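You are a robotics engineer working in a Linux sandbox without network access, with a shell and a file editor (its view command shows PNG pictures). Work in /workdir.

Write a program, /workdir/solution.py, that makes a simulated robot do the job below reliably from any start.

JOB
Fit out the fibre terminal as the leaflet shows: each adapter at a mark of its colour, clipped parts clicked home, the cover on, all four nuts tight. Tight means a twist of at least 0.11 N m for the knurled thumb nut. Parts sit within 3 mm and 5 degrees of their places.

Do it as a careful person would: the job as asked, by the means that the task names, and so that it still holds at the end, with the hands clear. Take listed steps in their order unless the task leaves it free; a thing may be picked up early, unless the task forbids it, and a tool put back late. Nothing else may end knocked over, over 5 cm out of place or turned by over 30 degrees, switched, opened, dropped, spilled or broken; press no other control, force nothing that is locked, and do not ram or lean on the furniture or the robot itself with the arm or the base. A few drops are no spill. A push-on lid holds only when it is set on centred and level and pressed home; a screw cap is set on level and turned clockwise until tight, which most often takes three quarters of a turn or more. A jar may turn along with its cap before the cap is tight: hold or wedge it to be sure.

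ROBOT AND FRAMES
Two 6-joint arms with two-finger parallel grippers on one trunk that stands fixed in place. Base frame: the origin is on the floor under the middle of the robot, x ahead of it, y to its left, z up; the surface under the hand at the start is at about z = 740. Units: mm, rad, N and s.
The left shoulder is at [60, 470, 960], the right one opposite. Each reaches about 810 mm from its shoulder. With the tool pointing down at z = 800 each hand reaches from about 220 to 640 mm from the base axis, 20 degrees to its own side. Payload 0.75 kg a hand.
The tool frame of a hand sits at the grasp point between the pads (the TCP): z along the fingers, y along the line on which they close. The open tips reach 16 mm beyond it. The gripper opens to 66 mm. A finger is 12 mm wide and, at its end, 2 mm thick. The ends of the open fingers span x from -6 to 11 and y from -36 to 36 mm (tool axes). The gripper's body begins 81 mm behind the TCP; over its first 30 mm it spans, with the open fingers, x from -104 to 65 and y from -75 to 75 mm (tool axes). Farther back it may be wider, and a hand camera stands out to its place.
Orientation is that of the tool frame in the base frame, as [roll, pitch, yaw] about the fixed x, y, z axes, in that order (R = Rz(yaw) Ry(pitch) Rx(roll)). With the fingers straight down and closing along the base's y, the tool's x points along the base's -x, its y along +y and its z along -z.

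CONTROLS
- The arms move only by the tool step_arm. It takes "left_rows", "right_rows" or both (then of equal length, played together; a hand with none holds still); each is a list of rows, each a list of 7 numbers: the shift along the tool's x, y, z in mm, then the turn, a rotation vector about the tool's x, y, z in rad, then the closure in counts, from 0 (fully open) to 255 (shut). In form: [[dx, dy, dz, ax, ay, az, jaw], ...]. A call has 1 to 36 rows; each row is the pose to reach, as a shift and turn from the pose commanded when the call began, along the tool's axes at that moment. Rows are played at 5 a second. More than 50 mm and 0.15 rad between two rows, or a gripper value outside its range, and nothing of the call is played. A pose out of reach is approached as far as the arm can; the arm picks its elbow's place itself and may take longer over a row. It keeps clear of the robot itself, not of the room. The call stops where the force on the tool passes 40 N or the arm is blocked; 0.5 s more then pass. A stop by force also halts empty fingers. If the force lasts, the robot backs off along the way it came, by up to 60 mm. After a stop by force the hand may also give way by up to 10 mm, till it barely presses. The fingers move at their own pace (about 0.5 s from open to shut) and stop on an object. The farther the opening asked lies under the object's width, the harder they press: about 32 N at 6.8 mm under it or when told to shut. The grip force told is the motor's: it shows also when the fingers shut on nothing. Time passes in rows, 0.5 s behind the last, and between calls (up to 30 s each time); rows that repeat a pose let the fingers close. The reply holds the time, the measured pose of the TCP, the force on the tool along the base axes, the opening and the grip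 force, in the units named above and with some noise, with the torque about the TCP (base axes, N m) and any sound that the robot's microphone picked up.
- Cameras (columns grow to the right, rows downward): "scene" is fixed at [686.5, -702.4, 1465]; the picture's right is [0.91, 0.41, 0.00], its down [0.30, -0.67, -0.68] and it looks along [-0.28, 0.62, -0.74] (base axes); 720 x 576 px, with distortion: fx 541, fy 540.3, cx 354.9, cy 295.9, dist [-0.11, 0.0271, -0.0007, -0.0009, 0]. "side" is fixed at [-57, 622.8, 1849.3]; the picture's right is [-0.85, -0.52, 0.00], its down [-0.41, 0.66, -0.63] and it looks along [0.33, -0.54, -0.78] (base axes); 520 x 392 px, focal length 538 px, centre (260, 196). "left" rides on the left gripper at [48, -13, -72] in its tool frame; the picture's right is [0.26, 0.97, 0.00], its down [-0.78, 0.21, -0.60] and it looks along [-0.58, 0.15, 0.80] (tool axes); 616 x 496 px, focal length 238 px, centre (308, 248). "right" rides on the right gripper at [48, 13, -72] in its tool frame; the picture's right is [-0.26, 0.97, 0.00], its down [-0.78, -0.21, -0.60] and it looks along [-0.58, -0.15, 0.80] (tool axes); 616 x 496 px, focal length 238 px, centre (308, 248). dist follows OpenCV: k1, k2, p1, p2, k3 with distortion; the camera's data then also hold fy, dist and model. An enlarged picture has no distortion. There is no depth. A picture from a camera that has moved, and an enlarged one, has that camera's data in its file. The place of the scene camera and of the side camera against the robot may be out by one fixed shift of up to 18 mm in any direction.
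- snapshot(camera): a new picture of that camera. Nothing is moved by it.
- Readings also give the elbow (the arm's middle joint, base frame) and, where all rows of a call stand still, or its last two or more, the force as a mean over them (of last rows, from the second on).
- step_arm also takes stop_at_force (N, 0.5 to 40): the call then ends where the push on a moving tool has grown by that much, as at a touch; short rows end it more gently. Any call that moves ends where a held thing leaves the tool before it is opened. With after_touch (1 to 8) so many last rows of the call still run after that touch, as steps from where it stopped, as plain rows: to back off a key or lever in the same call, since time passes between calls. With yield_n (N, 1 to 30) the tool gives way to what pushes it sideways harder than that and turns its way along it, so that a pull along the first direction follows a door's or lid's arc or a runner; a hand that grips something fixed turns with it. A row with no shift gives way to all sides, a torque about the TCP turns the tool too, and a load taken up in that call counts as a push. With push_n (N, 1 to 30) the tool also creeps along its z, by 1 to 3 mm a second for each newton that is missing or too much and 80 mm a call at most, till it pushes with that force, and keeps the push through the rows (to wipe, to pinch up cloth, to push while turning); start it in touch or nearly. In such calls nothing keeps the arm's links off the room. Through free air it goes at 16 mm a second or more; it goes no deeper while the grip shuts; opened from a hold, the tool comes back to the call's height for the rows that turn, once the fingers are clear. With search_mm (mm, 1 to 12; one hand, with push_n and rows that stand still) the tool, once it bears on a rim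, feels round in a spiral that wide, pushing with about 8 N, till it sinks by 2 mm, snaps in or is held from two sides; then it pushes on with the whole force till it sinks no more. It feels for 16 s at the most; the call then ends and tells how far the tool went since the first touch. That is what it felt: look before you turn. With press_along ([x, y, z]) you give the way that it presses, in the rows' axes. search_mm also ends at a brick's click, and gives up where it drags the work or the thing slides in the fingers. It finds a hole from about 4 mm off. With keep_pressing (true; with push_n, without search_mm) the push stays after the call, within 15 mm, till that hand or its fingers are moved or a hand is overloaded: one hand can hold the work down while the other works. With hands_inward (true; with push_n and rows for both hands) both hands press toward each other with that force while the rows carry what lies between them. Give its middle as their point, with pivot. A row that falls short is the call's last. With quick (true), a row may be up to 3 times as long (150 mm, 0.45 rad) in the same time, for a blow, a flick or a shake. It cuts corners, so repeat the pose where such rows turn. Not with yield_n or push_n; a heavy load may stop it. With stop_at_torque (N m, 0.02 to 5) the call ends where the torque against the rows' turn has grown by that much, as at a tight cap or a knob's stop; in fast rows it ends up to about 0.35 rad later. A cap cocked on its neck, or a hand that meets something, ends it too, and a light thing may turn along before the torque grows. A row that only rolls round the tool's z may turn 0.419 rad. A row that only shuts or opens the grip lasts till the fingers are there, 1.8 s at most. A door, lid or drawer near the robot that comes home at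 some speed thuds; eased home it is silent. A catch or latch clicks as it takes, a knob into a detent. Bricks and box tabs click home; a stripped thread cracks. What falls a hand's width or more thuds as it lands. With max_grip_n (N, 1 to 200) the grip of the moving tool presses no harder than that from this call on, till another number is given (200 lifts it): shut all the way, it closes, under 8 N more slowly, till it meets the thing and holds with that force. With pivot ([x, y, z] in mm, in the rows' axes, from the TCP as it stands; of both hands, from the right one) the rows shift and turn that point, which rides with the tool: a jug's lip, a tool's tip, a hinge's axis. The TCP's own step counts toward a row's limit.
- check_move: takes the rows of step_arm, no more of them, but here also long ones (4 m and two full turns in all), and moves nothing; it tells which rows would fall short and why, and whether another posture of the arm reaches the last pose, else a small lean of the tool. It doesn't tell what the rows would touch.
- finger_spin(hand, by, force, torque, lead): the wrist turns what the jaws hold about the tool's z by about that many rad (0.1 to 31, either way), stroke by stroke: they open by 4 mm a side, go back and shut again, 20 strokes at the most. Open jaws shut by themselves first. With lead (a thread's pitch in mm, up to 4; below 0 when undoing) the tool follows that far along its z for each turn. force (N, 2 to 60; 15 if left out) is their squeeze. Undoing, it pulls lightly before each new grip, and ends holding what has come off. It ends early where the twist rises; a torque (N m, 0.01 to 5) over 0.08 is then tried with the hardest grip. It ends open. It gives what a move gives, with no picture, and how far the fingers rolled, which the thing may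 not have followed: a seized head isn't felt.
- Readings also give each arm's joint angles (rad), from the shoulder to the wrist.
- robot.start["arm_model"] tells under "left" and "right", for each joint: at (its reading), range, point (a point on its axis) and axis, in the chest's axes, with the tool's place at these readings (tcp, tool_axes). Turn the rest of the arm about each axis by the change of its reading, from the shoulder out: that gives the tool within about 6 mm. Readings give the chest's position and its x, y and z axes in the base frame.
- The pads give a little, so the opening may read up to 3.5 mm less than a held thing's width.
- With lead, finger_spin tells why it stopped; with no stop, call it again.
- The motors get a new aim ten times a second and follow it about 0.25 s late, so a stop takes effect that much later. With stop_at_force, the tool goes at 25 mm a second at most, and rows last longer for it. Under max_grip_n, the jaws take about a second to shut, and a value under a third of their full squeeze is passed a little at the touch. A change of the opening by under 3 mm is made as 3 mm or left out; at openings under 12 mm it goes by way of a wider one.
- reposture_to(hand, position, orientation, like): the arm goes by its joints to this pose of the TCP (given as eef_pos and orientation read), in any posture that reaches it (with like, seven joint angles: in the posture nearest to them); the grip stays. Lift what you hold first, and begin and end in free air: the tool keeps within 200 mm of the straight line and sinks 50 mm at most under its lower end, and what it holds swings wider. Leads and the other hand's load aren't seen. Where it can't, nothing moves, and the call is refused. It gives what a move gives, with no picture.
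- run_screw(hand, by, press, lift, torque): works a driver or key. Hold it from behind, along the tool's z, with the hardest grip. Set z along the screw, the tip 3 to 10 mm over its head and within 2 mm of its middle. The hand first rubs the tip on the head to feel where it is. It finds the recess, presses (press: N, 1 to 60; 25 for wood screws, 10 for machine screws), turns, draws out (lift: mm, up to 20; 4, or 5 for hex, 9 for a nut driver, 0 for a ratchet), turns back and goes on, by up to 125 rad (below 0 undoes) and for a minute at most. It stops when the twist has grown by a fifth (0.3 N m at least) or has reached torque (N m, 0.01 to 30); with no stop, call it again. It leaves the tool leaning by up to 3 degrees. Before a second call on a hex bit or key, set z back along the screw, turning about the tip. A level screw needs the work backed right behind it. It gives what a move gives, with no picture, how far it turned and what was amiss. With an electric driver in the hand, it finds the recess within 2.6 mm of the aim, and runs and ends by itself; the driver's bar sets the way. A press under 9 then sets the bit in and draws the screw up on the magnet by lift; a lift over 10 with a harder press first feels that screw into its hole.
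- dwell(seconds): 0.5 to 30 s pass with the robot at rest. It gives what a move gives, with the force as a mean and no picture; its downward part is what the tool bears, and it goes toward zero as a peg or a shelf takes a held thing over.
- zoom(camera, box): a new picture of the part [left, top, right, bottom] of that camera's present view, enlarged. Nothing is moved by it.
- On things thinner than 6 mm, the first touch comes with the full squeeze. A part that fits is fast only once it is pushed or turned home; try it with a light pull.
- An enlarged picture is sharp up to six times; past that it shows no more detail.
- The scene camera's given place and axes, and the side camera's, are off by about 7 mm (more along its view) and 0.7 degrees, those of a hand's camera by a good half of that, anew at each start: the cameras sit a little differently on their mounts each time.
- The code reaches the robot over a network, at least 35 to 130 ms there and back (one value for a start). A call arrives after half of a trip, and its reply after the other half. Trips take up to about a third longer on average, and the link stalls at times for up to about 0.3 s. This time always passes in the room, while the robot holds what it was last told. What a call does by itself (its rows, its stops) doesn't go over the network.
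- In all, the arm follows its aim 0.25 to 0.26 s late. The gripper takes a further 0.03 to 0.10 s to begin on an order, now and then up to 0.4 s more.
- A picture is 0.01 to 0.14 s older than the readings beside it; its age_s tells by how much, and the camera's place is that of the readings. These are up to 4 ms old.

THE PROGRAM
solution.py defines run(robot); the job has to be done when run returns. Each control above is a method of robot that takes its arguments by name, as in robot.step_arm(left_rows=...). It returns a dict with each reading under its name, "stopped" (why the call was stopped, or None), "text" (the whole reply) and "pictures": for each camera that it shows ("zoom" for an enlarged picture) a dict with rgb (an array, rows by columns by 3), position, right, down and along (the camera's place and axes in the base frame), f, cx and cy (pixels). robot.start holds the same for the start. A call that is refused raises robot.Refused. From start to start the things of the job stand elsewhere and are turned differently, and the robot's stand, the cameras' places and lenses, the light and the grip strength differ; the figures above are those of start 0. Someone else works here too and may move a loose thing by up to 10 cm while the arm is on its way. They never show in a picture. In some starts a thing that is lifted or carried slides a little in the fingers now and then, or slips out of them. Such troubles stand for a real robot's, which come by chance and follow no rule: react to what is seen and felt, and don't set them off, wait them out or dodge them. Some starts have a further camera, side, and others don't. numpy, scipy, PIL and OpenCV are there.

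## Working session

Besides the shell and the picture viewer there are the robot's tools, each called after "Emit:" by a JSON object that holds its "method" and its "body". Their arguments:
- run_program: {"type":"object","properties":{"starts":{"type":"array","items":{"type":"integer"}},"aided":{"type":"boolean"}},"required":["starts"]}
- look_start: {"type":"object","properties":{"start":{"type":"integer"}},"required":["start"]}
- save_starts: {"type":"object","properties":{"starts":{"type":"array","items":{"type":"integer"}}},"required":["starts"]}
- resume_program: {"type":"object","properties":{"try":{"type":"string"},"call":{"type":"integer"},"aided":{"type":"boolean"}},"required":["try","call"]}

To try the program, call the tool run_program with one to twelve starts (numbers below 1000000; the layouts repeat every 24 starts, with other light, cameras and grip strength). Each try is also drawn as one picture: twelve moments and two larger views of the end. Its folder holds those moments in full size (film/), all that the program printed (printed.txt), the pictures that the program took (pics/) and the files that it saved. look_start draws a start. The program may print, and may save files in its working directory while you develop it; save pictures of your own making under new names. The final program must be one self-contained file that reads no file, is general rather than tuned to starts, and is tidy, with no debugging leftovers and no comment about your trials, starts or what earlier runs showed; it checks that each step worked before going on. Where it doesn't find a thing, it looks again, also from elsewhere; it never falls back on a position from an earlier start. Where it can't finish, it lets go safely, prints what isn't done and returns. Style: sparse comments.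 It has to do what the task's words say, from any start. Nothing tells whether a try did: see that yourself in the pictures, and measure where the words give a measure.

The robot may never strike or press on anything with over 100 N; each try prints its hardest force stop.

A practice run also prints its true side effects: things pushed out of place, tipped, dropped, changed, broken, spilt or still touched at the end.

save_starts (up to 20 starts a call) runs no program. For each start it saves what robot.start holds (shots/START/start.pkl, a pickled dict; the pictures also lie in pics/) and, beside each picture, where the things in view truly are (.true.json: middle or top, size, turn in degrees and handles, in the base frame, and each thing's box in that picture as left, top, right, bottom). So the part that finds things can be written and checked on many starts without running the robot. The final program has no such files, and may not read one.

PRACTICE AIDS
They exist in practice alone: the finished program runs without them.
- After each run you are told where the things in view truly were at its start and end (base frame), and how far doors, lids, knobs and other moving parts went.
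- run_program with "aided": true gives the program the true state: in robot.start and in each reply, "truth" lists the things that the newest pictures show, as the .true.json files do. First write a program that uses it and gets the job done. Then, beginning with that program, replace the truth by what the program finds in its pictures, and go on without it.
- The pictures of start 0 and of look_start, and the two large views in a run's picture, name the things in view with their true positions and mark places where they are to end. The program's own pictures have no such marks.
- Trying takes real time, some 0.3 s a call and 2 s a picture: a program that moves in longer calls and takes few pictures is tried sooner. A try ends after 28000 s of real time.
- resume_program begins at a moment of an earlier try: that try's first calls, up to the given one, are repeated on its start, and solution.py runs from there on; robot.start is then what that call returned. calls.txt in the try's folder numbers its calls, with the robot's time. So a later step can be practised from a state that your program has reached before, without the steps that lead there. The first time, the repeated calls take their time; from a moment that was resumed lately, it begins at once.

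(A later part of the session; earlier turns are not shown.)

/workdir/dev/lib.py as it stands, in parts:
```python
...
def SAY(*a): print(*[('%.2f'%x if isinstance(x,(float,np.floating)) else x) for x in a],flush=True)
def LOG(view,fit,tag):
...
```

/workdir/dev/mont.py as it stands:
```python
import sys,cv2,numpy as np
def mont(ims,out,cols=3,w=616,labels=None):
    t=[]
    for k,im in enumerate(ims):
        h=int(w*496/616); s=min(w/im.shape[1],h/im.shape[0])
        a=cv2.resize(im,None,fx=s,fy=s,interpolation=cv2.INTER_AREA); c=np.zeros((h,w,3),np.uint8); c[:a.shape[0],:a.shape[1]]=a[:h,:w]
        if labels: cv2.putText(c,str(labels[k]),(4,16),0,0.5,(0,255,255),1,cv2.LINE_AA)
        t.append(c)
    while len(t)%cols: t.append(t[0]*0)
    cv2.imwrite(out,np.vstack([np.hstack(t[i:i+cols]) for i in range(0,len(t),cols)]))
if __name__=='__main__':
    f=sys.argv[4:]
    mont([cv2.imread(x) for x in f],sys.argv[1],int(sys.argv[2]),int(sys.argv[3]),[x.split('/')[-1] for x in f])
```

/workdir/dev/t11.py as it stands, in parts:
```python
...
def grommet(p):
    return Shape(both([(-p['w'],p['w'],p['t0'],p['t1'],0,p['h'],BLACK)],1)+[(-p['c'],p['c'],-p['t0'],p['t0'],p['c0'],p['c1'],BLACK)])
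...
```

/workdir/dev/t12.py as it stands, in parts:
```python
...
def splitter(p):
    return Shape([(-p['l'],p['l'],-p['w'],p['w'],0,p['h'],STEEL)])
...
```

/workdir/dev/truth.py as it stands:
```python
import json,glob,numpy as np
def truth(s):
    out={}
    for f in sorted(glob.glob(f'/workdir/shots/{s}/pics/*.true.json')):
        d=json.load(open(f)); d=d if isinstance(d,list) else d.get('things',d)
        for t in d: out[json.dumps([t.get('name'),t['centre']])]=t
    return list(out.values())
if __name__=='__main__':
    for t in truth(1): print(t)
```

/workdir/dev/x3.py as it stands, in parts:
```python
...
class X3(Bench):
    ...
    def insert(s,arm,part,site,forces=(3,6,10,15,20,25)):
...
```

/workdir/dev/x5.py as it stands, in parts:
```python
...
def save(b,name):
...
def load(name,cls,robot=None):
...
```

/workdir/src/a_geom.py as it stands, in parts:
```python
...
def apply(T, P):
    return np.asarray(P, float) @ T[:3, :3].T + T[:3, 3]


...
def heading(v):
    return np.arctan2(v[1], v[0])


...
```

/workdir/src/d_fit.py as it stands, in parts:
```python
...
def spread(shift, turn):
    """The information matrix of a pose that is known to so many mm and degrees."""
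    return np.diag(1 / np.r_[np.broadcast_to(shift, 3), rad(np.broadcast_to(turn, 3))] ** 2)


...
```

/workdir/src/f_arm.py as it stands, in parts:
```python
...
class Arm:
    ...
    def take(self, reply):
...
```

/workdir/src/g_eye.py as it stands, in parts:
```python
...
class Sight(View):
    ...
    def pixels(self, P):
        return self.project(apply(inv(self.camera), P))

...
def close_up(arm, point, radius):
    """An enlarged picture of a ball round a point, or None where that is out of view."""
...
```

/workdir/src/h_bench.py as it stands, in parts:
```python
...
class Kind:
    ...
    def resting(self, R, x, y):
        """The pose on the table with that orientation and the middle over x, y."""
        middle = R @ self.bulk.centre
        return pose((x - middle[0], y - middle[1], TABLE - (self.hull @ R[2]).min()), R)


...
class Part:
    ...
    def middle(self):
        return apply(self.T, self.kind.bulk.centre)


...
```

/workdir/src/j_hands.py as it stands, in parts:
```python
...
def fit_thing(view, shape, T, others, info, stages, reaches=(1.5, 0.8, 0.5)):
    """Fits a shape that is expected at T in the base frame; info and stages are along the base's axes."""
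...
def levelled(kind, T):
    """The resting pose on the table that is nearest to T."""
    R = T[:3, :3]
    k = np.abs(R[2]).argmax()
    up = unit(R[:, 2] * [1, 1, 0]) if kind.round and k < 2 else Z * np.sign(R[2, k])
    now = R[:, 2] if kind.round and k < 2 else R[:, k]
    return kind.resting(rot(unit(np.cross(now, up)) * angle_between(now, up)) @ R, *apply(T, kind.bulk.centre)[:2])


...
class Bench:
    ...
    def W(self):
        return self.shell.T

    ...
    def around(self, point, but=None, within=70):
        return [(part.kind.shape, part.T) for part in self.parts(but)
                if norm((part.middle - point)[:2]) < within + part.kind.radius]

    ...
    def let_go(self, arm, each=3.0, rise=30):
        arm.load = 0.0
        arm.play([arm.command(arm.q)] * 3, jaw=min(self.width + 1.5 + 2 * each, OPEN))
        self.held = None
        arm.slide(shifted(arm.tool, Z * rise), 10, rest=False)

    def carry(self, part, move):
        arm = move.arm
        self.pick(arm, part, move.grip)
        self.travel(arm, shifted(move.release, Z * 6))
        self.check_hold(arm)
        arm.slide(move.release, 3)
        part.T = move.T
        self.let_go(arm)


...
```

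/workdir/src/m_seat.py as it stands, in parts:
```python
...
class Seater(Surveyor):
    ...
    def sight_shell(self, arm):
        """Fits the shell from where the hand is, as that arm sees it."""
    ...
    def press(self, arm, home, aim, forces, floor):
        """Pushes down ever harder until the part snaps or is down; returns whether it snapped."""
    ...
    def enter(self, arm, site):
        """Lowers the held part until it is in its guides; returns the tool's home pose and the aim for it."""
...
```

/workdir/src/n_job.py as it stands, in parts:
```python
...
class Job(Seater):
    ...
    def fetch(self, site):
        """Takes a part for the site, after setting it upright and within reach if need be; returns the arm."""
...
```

Emit:
{"method": "run_program", "body": {"starts": [3]}}

```text
start 3: the program ran to its end; ended at 433 s after 186 calls; force stops 0; side effects: tb splitter is still touched; picture: runs/021_start3/film.png
truly, at the start (base frame, mm): terminal shell middle [461.0, -176.0, 764.0], turned -91.0 degrees; cable clamp middle [581.0, 45.0, 744.0], turned 78.0 degrees; splice deck middle [483.0, 61.0, 745.0], turned 96.0 degrees; clear terminal cover middle [486.0, -431.0, 757.0], turned 173.0 degrees; blue adapter middle [410.0, -3.0, 745.0], turned -74.0 degrees; blue adapter middle [294.0, -266.0, 745.0], turned 46.0 degrees; green adapter middle [295.0, -133.0, 745.0], turned -126.0 degrees; green adapter middle [313.0, -457.0, 745.0], turned -3.0 degrees; blue adapter middle [278.0, -199.0, 745.0], turned -1.0 degrees; green adapter middle [344.0, -241.0, 745.0], turned 29.0 degrees; cable grommet middle [591.0, -125.0, 746.0], turned 147.0 degrees; cable grommet middle [324.0, -354.0, 746.0], turned 104.0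 degrees; fibre spool middle [305.0, 98.0, 748.0], turned 164.0 degrees; fibre spool middle [385.0, 131.0, 748.0], turned 42.0 degrees; splitter module middle [326.0, -12.0, 746.0], turned -2.0 degrees; knurled thumb nut middle [620.0, -187.0, 747.0], turned 167.0 degrees
truly, at the end (base frame, mm): terminal shell middle [440.0, -217.0, 764.0], turned -91.0 degrees; cable clamp middle [581.0, 45.0, 744.0], turned 78.0 degrees; splice deck middle [483.0, 61.0, 745.0], turned 96.0 degrees; clear terminal cover middle [486.0, -431.0, 757.0], turned 173.0 degrees; blue adapter middle [410.0, -3.0, 745.0], turned -74.0 degrees; blue adapter middle [294.0, -266.0, 745.0], turned 46.0 degrees; green adapter middle [295.0, -133.0, 745.0], turned -126.0 degrees; green adapter middle [313.0, -457.0, 745.0], turned -3.0 degrees; blue adapter middle [278.0, -199.0, 745.0], turned -1.0 degrees; green adapter middle [344.0, -241.0, 745.0], turned 29.0 degrees; cable grommet middle [591.0, -125.0, 746.0], turned 147.0 degrees; cable grommet middle [324.0, -354.0, 746.0], turned 104.0 degrees; fibre spool middle [431.0, -147.0, 753.0], turned -67.0 degrees; fibre spool middle [430.0, -191.0, 753.0], turned 176.0 degrees; splitter module middle [499.0, -299.0, 1011.0], turned -161.0 degrees; knurled thumb nut middle [620.0, -187.0, 747.0], turned 167.0 degrees
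 0.02]
  seat 0.90 [-0.45  0.1   0.65 -0.12  1.39  0.24]
=== site 1 spool call 128 t 305.60
carry spool 1 0.00 [308.  44.]
   dry [-0.07  0.54  0.14 -0.09 -0.05  0.14]
pick spool left miss [ 0.1   0.73 -1.34] z -1.03 change [ 0.7  -0.95  0.  ]
  opening 38.00 38.80
   dry [-2.41  0.89  1.19 -0.03  0.01 -0.04]
   dry [ 0.22 -0.42 -0.68 -0.06  0.    0.05]
pick spool right miss [-0.17  0.07 -0.16] z 0.02 change [ 0.02 -0.22 -0.  ]
  opening 38.00 38.80
  shell 0.86 [ 0.09  0.19 -0.01  0.03  0.13  0.01]
  held 0.88 0.84 [-0.42  0.33 -0.59  0.36  0.38 -0.06] [-0.33  0.3  -0.74  0.52  0.18 -2.5 ]
   dry [ 0.1   2.03 -0.22 -0.27  0.09 -0.09]
   dry [-0.14  0.07  2.47 -0.31  0.13 -0.08]
  tap [-1.02 -1.26 11.35] entry 14.30 [-3.6 -1.9  6.1] []
   F 4 [ 0.19 -0.13  4.97] [-5.4 -3.   2.4] []
   F 4 [ 0.24 -0.37  1.18] [0.7 0.4 8.8] []
   F 4 [ 0.09 -0.5   1.08] [-0.2  0.2 14.1] []
   F 8 [ 0.06 -0.61  0.97] [-1.8 -0.4 18.2] []
  [158 step_arm] None ['heard: snap']
   F 12 [ 0.16 -0.35 -0.21] [-6.9 -3.5 19.3] ['heard: snap']
  shell 0.82 [ 0.15 -0.5   0.01 -0.    0.01  0.08]
  seat 0.88 [-0.14  0.03  0.22 -0.25  0.7  -0.29]
=== site 2 splitter call 162 t 371.00
carry splitter 1 30.00 [356. -16.]
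   dry [-1.61  2.32  0.87 -0.4  -0.16 -0.25]
   dry [-0.11  1.11  0.13 -0.37 -0.21  0.03]
   dry [ 2.79 -0.49 -0.63 -0.2   0.25  0.06]
pick splitter left miss [-0.04 -0.7  -0.26] z 0.10 change [-0.75 -0.    1.13]
  opening 54.80 56.00
   dry [-1.24  1.02  0.9   0.12 -0.11 -0.17]
   dry [ 0.61  1.31  0.2  -0.22  0.14 -0.02]
   dry [ 1.53  0.25 -1.04 -0.28  0.2   0.09]
pick splitter right miss [ 0.43 -0.69  2.2 ] z -2.75 change [ 0.41 -1.21  0.  ]
  opening 10.90 12.00
trouble the arm was stopped on its way
Traceback (most recent call last):
  File "solution.py", line 26, in run
    try: b.install(site); break
         ~~~~~~~~~^^^^^^
  File "solution.py", line 8, in install
    arm=s.fetch(site); home,aim=s.enter(arm,site); part=s.held
                                ~~~~~~~^^^^^^^^^^
  File "/workdir/src/m_seat.py", line 66, in enter
    self.travel(arm, shifted(self.home_tool(arm, site), Z * (site.entry + 10)))
    ~~~~~~~~~~~^^^^^^^^^^^^^^^^^^^^^^^^^^^^^^^^^^^^^^^^^^^^^^^^^^^^^^^^^^^^^^^^
  File "/workdir/src/j_hands.py", line 71, in travel
    self.go(arm, T, jaw)
    ~~~~~~~^^^^^^^^^^^^^
  File "/workdir/src/j_hands.py", line 100, in go
    raise Trouble("the arm was stopped on its way")
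lib.Trouble: the arm was stopped on its way
```

```bash
cd /workdir/runs/021_start3 && tail -8 calls.txt | cut -c1-600; grep -n "\[1[0-9][0-9]" printed.txt | tail -5; sed -n '/site 0/,/site 1/p' printed.txt
```

```text
179 415.0 s zoom
180 417.2 s step_arm
181 419.2 s step_arm
182 421.2 s step_arm
183 423.0 s step_arm
184 424.4 s step_arm
185 429.9 s step_arm
186 432.9 s step_arm
59:  [124 step_arm] None ['heard: snap']
81:  [158 step_arm] None ['heard: snap']
=== site 0 spool call 86 t 227.30
carry spool 1 0.00 [308.  44.]
   dry [-0.96  0.07 -0.66  0.01 -0.09  0.19]
pick spool left miss [-0.69 -0.5   0.15] z -0.65 change [ 0.32 -0.22  0.  ]
  opening 38.00 38.80
   dry [-1.44  0.64  0.   -0.08 -0.08 -0.1 ]
   dry [-1.81 -0.93  1.99  0.35 -0.32  0.  ]
   dry [ 0.81 -0.76 -1.91  0.3  -0.13 -0.04]
pick spool right miss [0.57 0.05 1.26] z -0.17 change [-0.18 -0.65  0.  ]
  opening 37.60 38.80
  shell 0.86 [ 0.17  0.02  0.45 -0.19 -0.18  0.03]
  held 0.88 0.82 [-0.66  0.36  0.07  0.23  0.42  0.01] [-0.64  0.36  0.04  0.3   0.38 -2.1 ]
   dry [-0.25  1.45 -0.47 -0.18  0.11 -0.13]
   dry [ 0.99 -0.06  2.62 -0.29  0.13  0.15]
   dry [ 0.79 -0.63 -0.13 -0.12  0.08  0.1 ]
   dry [ 1.15 -0.07  0.36 -0.33  0.26 -0.01]
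   dry [ 0.62  0.32  0.05 -0.41  0.35  0.18]
   dry [ 0.21 -0.07 -0.32 -0.3   0.24  0.  ]
  tap [-0.8  -0.28 10.37] entry 14.30 [-5.5 -4.5  4.3] []
   F 4 [-0.25 -0.34  4.54] [-0.4  0.   3. ] []
   F 4 [-0.46 -0.84  0.81] [-1.2 -0.7  6.9] []
   F 4 [-0.49 -0.94  0.69] [-2.  -3.5 11.9] []
   F 8 [-0.48 -1.02  0.61] [-2.  -2.2 14.7] []
   F 12 [-0.47 -1.    0.42] [-0.5 -0.6 18.9] []
  [124 step_arm] None ['heard: snap']
   F 16 [-0.25 -0.62 -0.41] [-4.6 -4.5 21.5] ['heard: snap']
  shell 0.86 [-0.13 -0.05 -0.26  0.1  -0.05  0.02]
  seat 0.90 [-0.45  0.1   0.65 -0.12  1.39  0.24]
=== site 1 spool call 128 t 305.60
```

View /workdir/runs/021_start3/film.png

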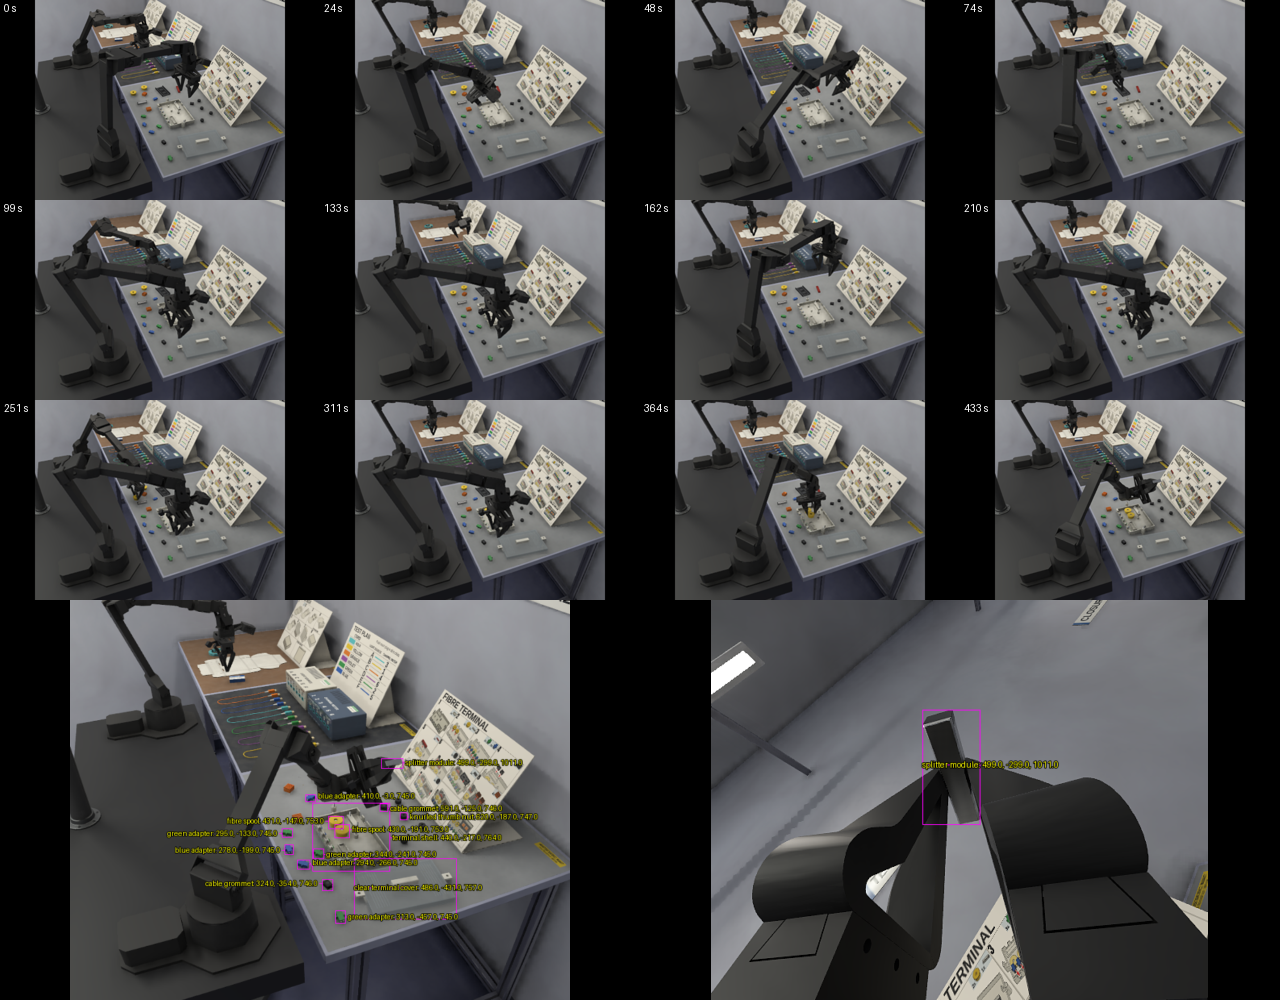

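```bash
cd /workdir/dev && python3 - <<'E'
from lib import *
import glob
for r in ('011_start3','004_start3','005_start3'):
    log=pickle.load(open('/workdir/runs/%s/log.pkl'%r,'rb'))
    try: print(r,[(i,d['kind']) for i,d in enumerate(log) if 'spl' in d['kind']])
    except Exception as e: print(r,e)
log=pickle.load(open('/workdir/runs/011_start3/log.pkl','rb'))
sel=[d for d in log if 'splitter' in d['kind']]
mont([(255*(d['pic']['rgb'][:,:,::-1]/255.)**0.7).astype(np.uint8) for d in sel],'/tmp/m2.jpg',3,520,[str(i) for i in range(len(sel))])
E
```

```text
011_start3 [(22, 'splitter'), (23, 'splitter'), (24, 'splitter'), (36, 'splitter'), (37, 'splitter')]
004_start3 'kind'
005_start3 'kind'
```

View /tmp/m2.jpg

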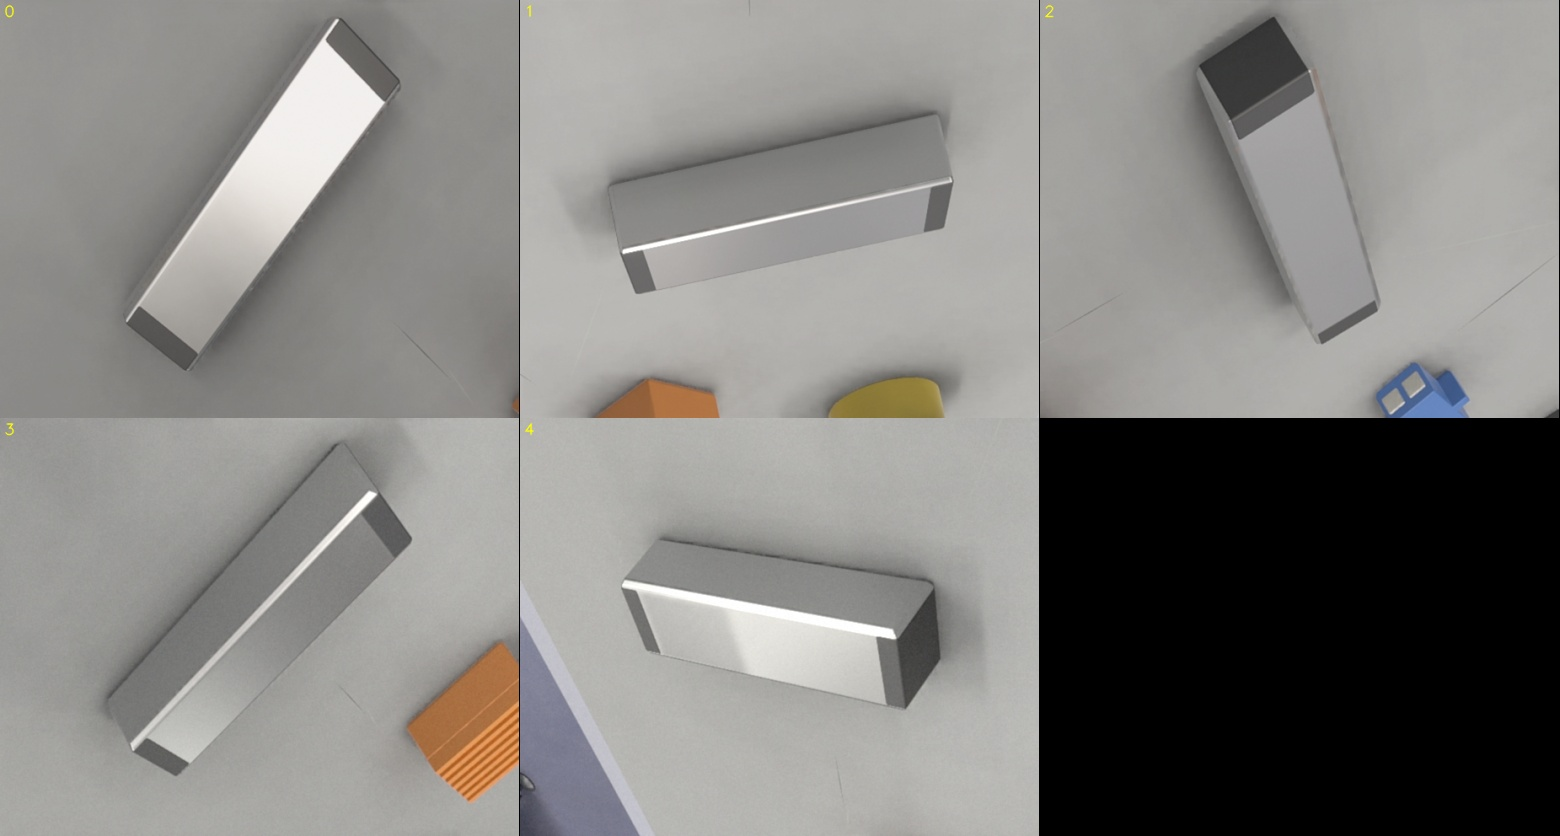

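```bash
cd /workdir && ls -la *.png *.jpg dev/dbg 2>/dev/null | head -30; ls runs/00[1-3]*/ runs/00[1-3]*/pics | head -60
```

```text
dev/dbg:
total 184
drwxr-xr-x 2 agent agent  4096 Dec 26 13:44 .
drwxr-xr-x 4 agent agent  4096 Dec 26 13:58 ..
-rw-r--r-- 1 agent agent 81758 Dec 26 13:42 001.jpg
-rw-r--r-- 1 agent agent 97726 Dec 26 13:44 002.jpg
runs/002_start0/:
calls.txt
film
film.png
pics
printed.txt
solution.py

runs/002_start0/pics:
000_left.json
000_left.png
000_right.json
000_right.png
000_scene.json
000_scene.png
000_side.json
000_side.png
001_zoom.json
001_zoom.png
002_zoom.json
002_zoom.png
003_zoom.json
003_zoom.png
004_zoom.json
004_zoom.png
005_zoom.json
005_zoom.png
006_zoom.json
006_zoom.png
007_zoom.json
007_zoom.png

runs/003_start11/:
calls.txt
film
film.png
pics
printed.txt
solution.py

runs/003_start11/pics:
000_left.json
000_left.png
000_right.json
000_right.png
000_scene.json
000_scene.png
000_side.json
000_side.png
001_zoom.json
001_zoom.png
002_zoom.json
002_zoom.png
003_zoom.json
003_zoom.png
004_zoom.json
004_zoom.png
005_zoom.json
005_zoom.png
006_zoom.json
```

```bash
cd /workdir && python3 dev/mont.py /tmp/m.jpg 4 400 runs/002_start0/pics/00[1-7]_zoom.png runs/003_start11/pics/00[1-9]_zoom.png
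```

```text
(no output)
```

View /tmp/m.jpg

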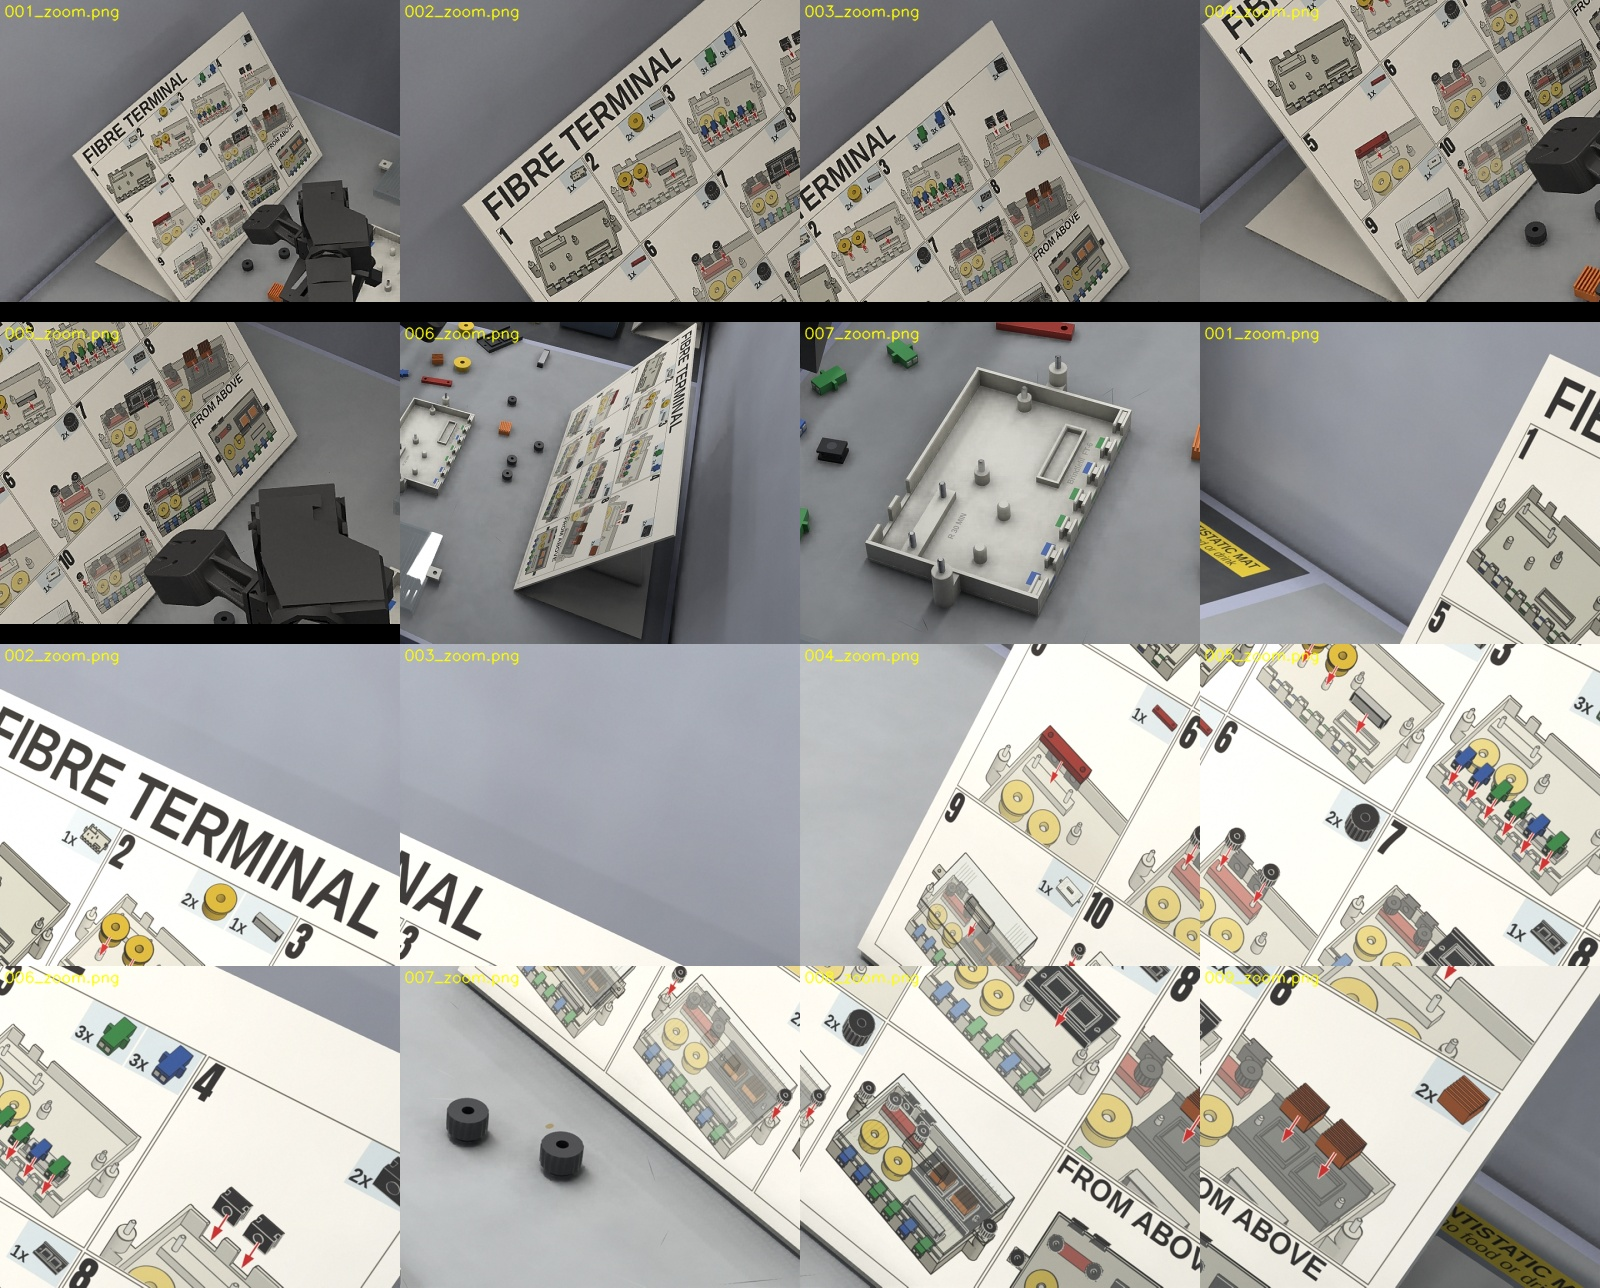

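```bash
cd /workdir && ls runs/003_start11/pics/*zoom.png | wc -l; python3 - <<'E'
import cv2,numpy as np
a=cv2.imread('runs/003_start11/pics/006_zoom.png'); print(a.shape)
b=cv2.imread('runs/003_start11/pics/005_zoom.png')
c=cv2.imread('runs/003_start11/pics/002_zoom.png')
f=lambda im:cv2.resize(im,(600,480),interpolation=cv2.INTER_CUBIC)
cv2.imwrite('/tmp/m.jpg',np.vstack([np.hstack([f(a[320:480,280:480]),f(a[260:420,416:616])]),np.hstack([f(b[30:190,170:370]),f(c[340:496,280:480])])]))
E
```

```text
10
(579, 720, 3)
```

View /tmp/m.jpg

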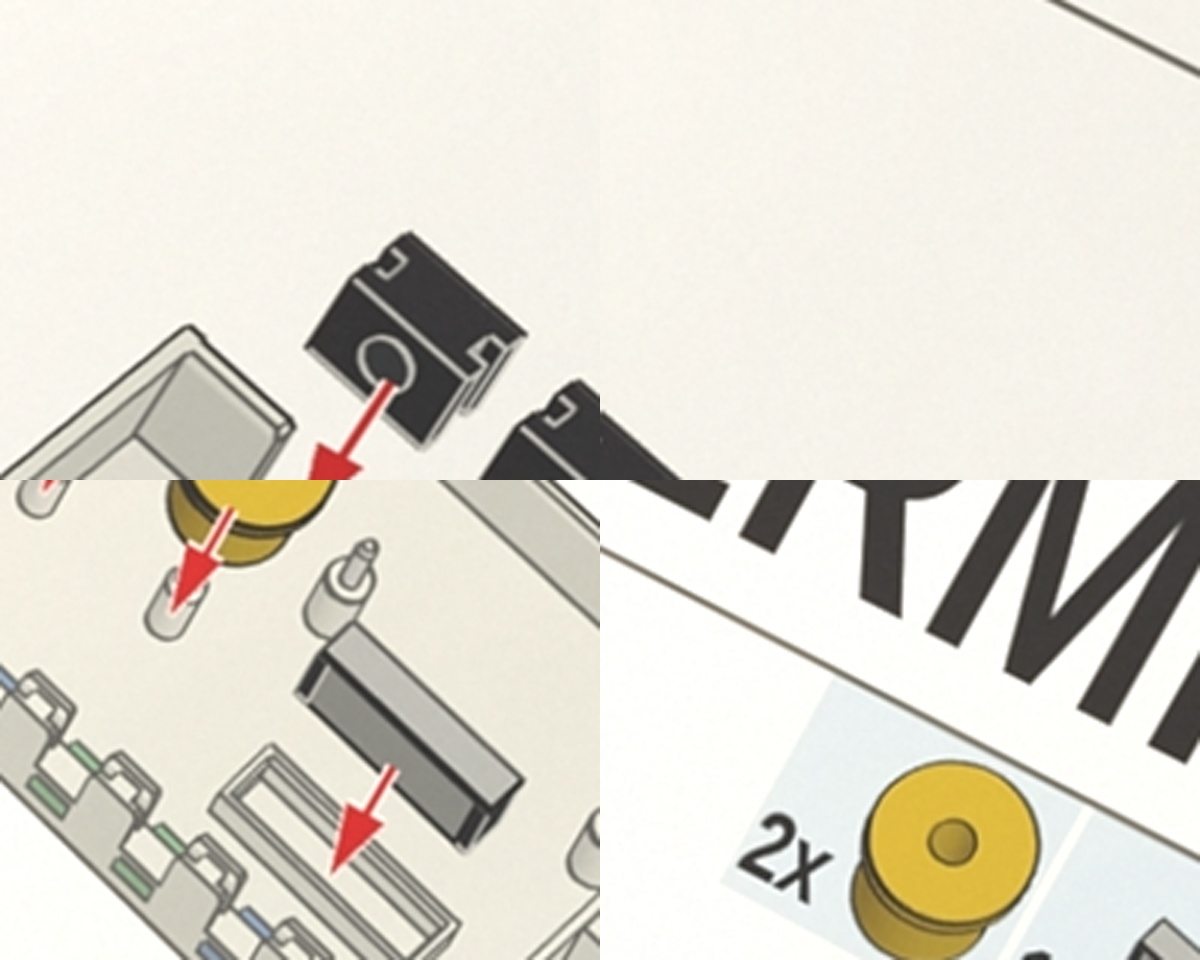

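```bash
cd /workdir/dev && cat t22.py; python3 - <<'E'
from lib import *
log=pickle.load(open('/workdir/runs/011_start3/log.pkl','rb'))
sel=[d for d in log if 'grom' in d['kind']]
def en(im):
    g=cv2.GaussianBlur(im.astype(np.float32),(0,0),1.0).mean(2); d=g[g<np.percentile(g,12)]
    lo,hi=np.percentile(d,1),np.percentile(d,99)*1.3
    return cv2.cvtColor(np.clip((g-lo)/(hi-lo)*230+10,0,255).astype(np.uint8),cv2.COLOR_GRAY2BGR)
ims=[en(d['pic']['rgb']) for d in sel]
for r in ('020_start3','020_start8'):
    ims+=[en(p['rgb']) for T,a,p in pickle.load(open('/workdir/runs/%s/log.pkl'%r,'rb'))[2]]
mont(ims,'/tmp/m2.jpg',4,400,[str(i) for i in range(len(ims))])
E
```

```text
from lib import *
from t9 import sight
def load(run):
    arms,W,log=pickle.load(open(run+'/log.pkl','rb')); A={a.name:a for a in arms}
    return [(T,sight(A[n],p)) for T,n,p in log]
if __name__=='__main__':
  ims=[]
  for r in sys.argv[1:]:
    for T,v in load(r):
        c=v.pixels(apply(T,GROMMET.centre)); im=cv2.getRectSubPix(v.rgb[:,:,::-1].copy(),(260,260),tuple(c)).astype(float)
        ims.append(np.clip(im*2.2,0,255).astype(np.uint8)); print(np.degrees(angle_between(v.eye-T[:3,3],Z)).round(),end=' ')
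  mont(ims,'/tmp/m.jpg',5,380,[str(i) for i in range(len(ims))])
```

View /tmp/m2.jpg

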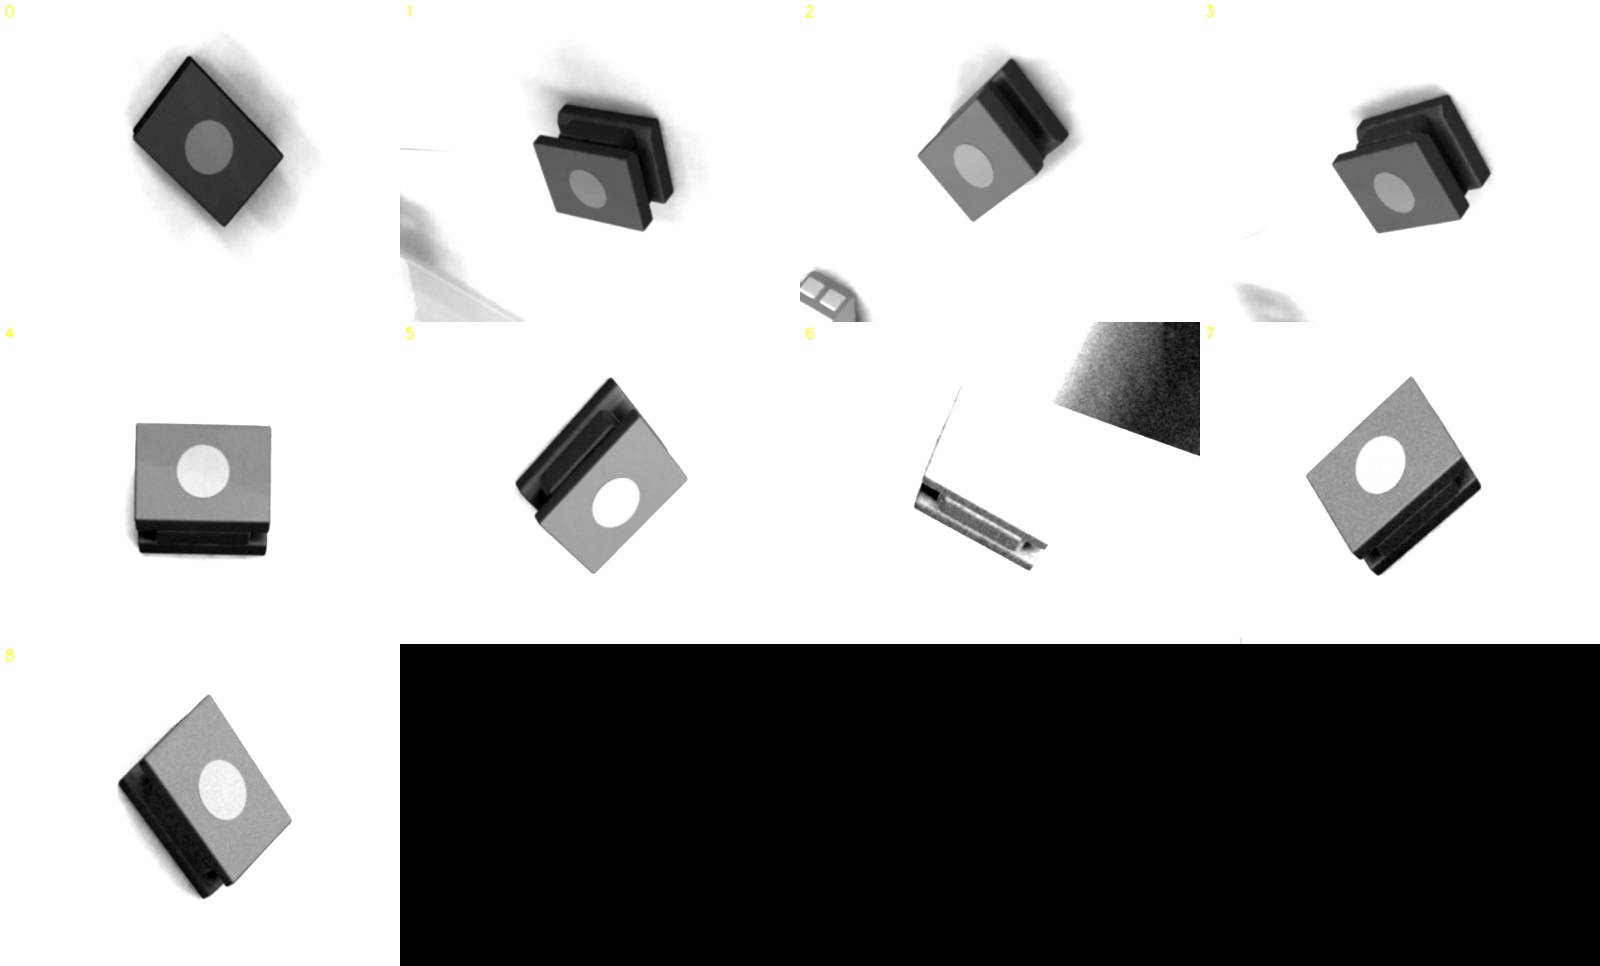

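```bash
cd /workdir/dev && cat t9.py | head -12; cat > t24.py <<'E'
from t22 import *
from truth import truth
ims=[]
for r,s in(('020_start3',3),('020_start8',8)):
    G=[t for t in truth(s) if 'grommet' in t['name']]
    for T,v in load('/workdir/runs/'+r):
        t=min(G,key=lambda t:norm(np.array(t['centre'])-T[:3,3])); m=apply(T,GROMMET.centre)
        T=grommet.resting(rot(Z*rad(t['yaw']))@ON_SIDE[0],*m[:2])
        f=fit_thing(v,GROMMET,T,[],ON_TABLE,NEARBY); T=f.world
        x,z=np.meshgrid(np.arange(-13,13,.05),np.arange(18,-3,-.05)); P=apply(T,np.stack([x,0*x+5.45,z],-1))
        im=cv2.remap(cv2.GaussianBlur(v.rgb,(0,0),1.0),v.pixels(P).astype(np.float32),None,cv2.INTER_LINEAR).mean(2)
        c=im[150:280,200:320]; pr=im[:,240:280].mean(1); g=np.abs(np.gradient(pr))
        pk=[i for i in range(2,len(g)-2) if g[i]==g[max(i-6,0):i+7].max() and g[i]>0.35]
        print(r,t['centre'],'eye',apply(inv(T),v.eye).round(),[(round(18-.05*i,2),round(np.gradient(pr)[i],1)) for i in pk])
        ims.append(cv2.cvtColor(np.clip(im*2,0,255).astype(np.uint8),cv2.COLOR_GRAY2BGR))
mont(ims,'/tmp/m.jpg',3,520,[str(i) for i in range(len(ims))])
E
python3 t24.py
```

```text
from lib import *
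TR={3:(461,-176,-91),4:(460,-70,-90),7:(405,-105,-88)}
def sight(a,p):
    v=Sight.__new__(Sight); View.__init__(v,p); v.motors,v.opening=p['motors'],p['opening']; v.place(a); return v
if __name__=='__main__':
  ims=[];cal={}
  for s in TR:
    L,R,W,log=pickle.load(open(f'/workdir/runs/010_start{s}/log.pkl','rb'))
    W0=flat(*TR[s][:2],740,rad(TR[s][2]))
    for a in(R,L): a.sightings=[(d['pic']['motors'],Fit(d['T'],1,1,d['info'])) for d in log if d['kind']=='shell' and d['hand']==a.name]
    W,res=calibrate([R,L],W0); k=0
    for a in(R,L): n=len(a.sightings); a.sightings=[x for x,r in zip(a.sightings,res[k:]) if r<6]; k+=n
020_start3 [324.0, -354.0, 746.0] eye [  2. 151.  88.] [(16.8, np.float64(0.8)), (14.9, np.float64(2.9)), (11.3, np.float64(3.5)), (3.35, np.float64(-2.6)), (0.1, np.float64(10.3))]
020_start3 [591.0, -125.0, 746.0] eye [  12.  132. -101.] [(14.9, np.float64(-10.0)), (11.75, np.float64(2.7)), (3.8, np.float64(-4.1)), (0.05, np.float64(-3.0)), (-2.2, np.float64(2.1)), (-2.7, np.float64(-1.4))]
020_start8 [214.0, -155.0, 746.0] eye [  5. 148. -72.] [(14.95, np.float64(-10.7)), (11.7, np.float64(2.7)), (3.75, np.float64(-3.4)), (0.15, np.float64(-2.9)), (-1.05, np.float64(2.0)), (-1.6, np.float64(-1.5))]
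020_start8 [316.0, -258.0, 746.0] eye [ 11. 146.  93.] [(16.65, np.float64(-1.3)), (14.95, np.float64(3.4)), (11.3, np.float64(4.0)), (3.3, np.float64(-3.5)), (0.7, np.float64(-0.5)), (0.05, np.float64(10.8)), (-0.8, np.float64(0.5)), (-1.2, np.float64(0.5)), (-1.6, np.float64(0.4)), (-2.4, np.float64(0.5))]
020_start8 [316.0, -258.0, 746.0] eye [ 12. 146. -79.] [(17.5, np.float64(-0.4)), (14.9, np.float64(-11.4)), (11.65, np.float64(3.1)), (3.7, np.float64(-4.3)), (0.15, np.float64(-3.8))]
```

View /tmp/m.jpg

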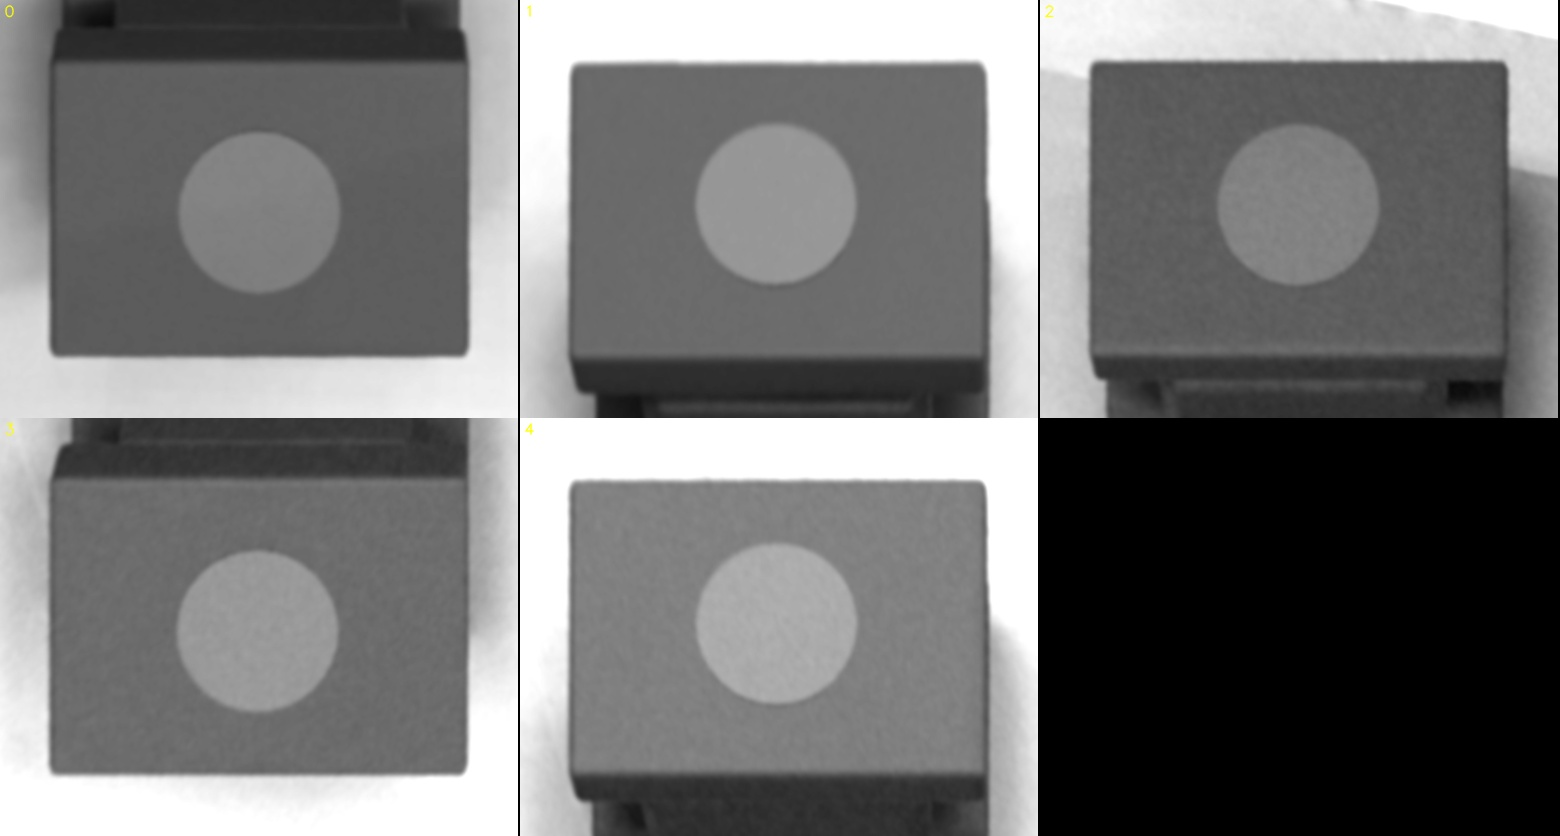

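```bash
cd /workdir && cat > dev/sub.py <<'E'
def sub(f,a,b,n=1):
    f='/workdir/src/'+f if not f.startswith('/') else f
    s=open(f).read(); assert s.count(a)>=1,(f,a); assert n==0 or s.count(a)==n,(f,a,s.count(a)); open(f,'w').write(s.replace(a,b))
E
cd dev && python3 - <<'E'
from sub import sub
sub('j_hands.py','''    R = T[:3, :3]
    k = np.abs(R[2]).argmax()
    up =''','''    R = T[:3, :3] @ rot(X * PI * (kind.flips and T[2, 2] < -0.7))
    k = np.abs(R[2]).argmax()
    up =''')
sub('j_hands.py','''        part.T = move.T
''','''        part.T = levelled(part.kind, move.T)
''')
E
cd .. && cat > dev/x6.py <<'E'
from x5 import *
from truth import truth
class X(Job):
    def verify(s,arm,site):
        s.sight_shell(arm); k=site.kind; T=s.W@site.at; v=close_up(arm,apply(T,k.shape.centre),k.radius+6)
        g=fit_thing(v,k.shape,T,s.around(T[:3,3]),spread((1,1,3),4),((.6,2,.012,.8),)); LOG(v,g,'seat'); SAY('  seat %.2f'%g.support,gap(T,g.world)*[1,1,1,57,57,57])
    def install(s,site):
        arm=s.fetch(site); home,aim=s.enter(arm,site); part=s.held
        if site.kind is nut:
            s.press(arm,home,aim,(3,),-2)
            for k in range(3):
                r=s.robot.finger_spin(hand=arm.name,by=20,force=15,torque=0.15,lead=0.8); arm.take(r); arm.aim_known=False
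                SAY('  spin',gap(home,arm.tool)*[1,1,-1,57,57,57],arm.opening)
                if r['stopped'] or 'tight' in r['text'] or 'rose' in r['text']: break
        else:
            s.press(arm,home,aim,np.arange(4,site.kind.push+1,4),-4)
        s.let_go(arm); s.loose.remove(part); s.verify(arm,site); site.done=True
def orient(b,start,kind,flip=()):
    G=[t for t in truth(start) if kind.name in t['name']]
    for i,p in enumerate([p for p in b.loose if p.kind is kind]):
        t=min(G,key=lambda t:norm(np.array(t['centre'])-p.middle))
        if np.cos(rad(t['yaw'])-heading(p.T[:3,0]))*(-1 if i in flip else 1)<0: p.T=kind.resting(rot(Z*PI)@p.T[:3,:3],*p.middle[:2])
        SAY('orient',kind.name,p.middle,i in flip)
def steps(b,ks):
    try:
        for k in ks:
            site=b.sites[k]
            save(b,'s%02d.pkl'%k); SAY('=== site',k,site.kind.name,'call',b.robot.n,'t',b.robot.t)
            for i in range(4):
                try: b.install(site); break
                except Lost: raise
                except Trouble as e:
                    SAY('trouble',e)
                    if b.held: raise
    except Exception: traceback.print_exc(file=sys.stdout)
    print('\n'*1500)
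E
cat > solution.py <<'E'
import sys; sys.path.insert(0,'/workdir/dev')
from x6 import *
def run(robot):
    b=load('/workdir/runs/021_start3/s02.pkl',X,robot)
    splitter.flips=False; orient(b,3,splitter); orient(b,3,grommet,(1,))
    steps(b,[2,9,10,11,12,13,14,15,16,17,18,19])
E
```

```text
(no output)
```

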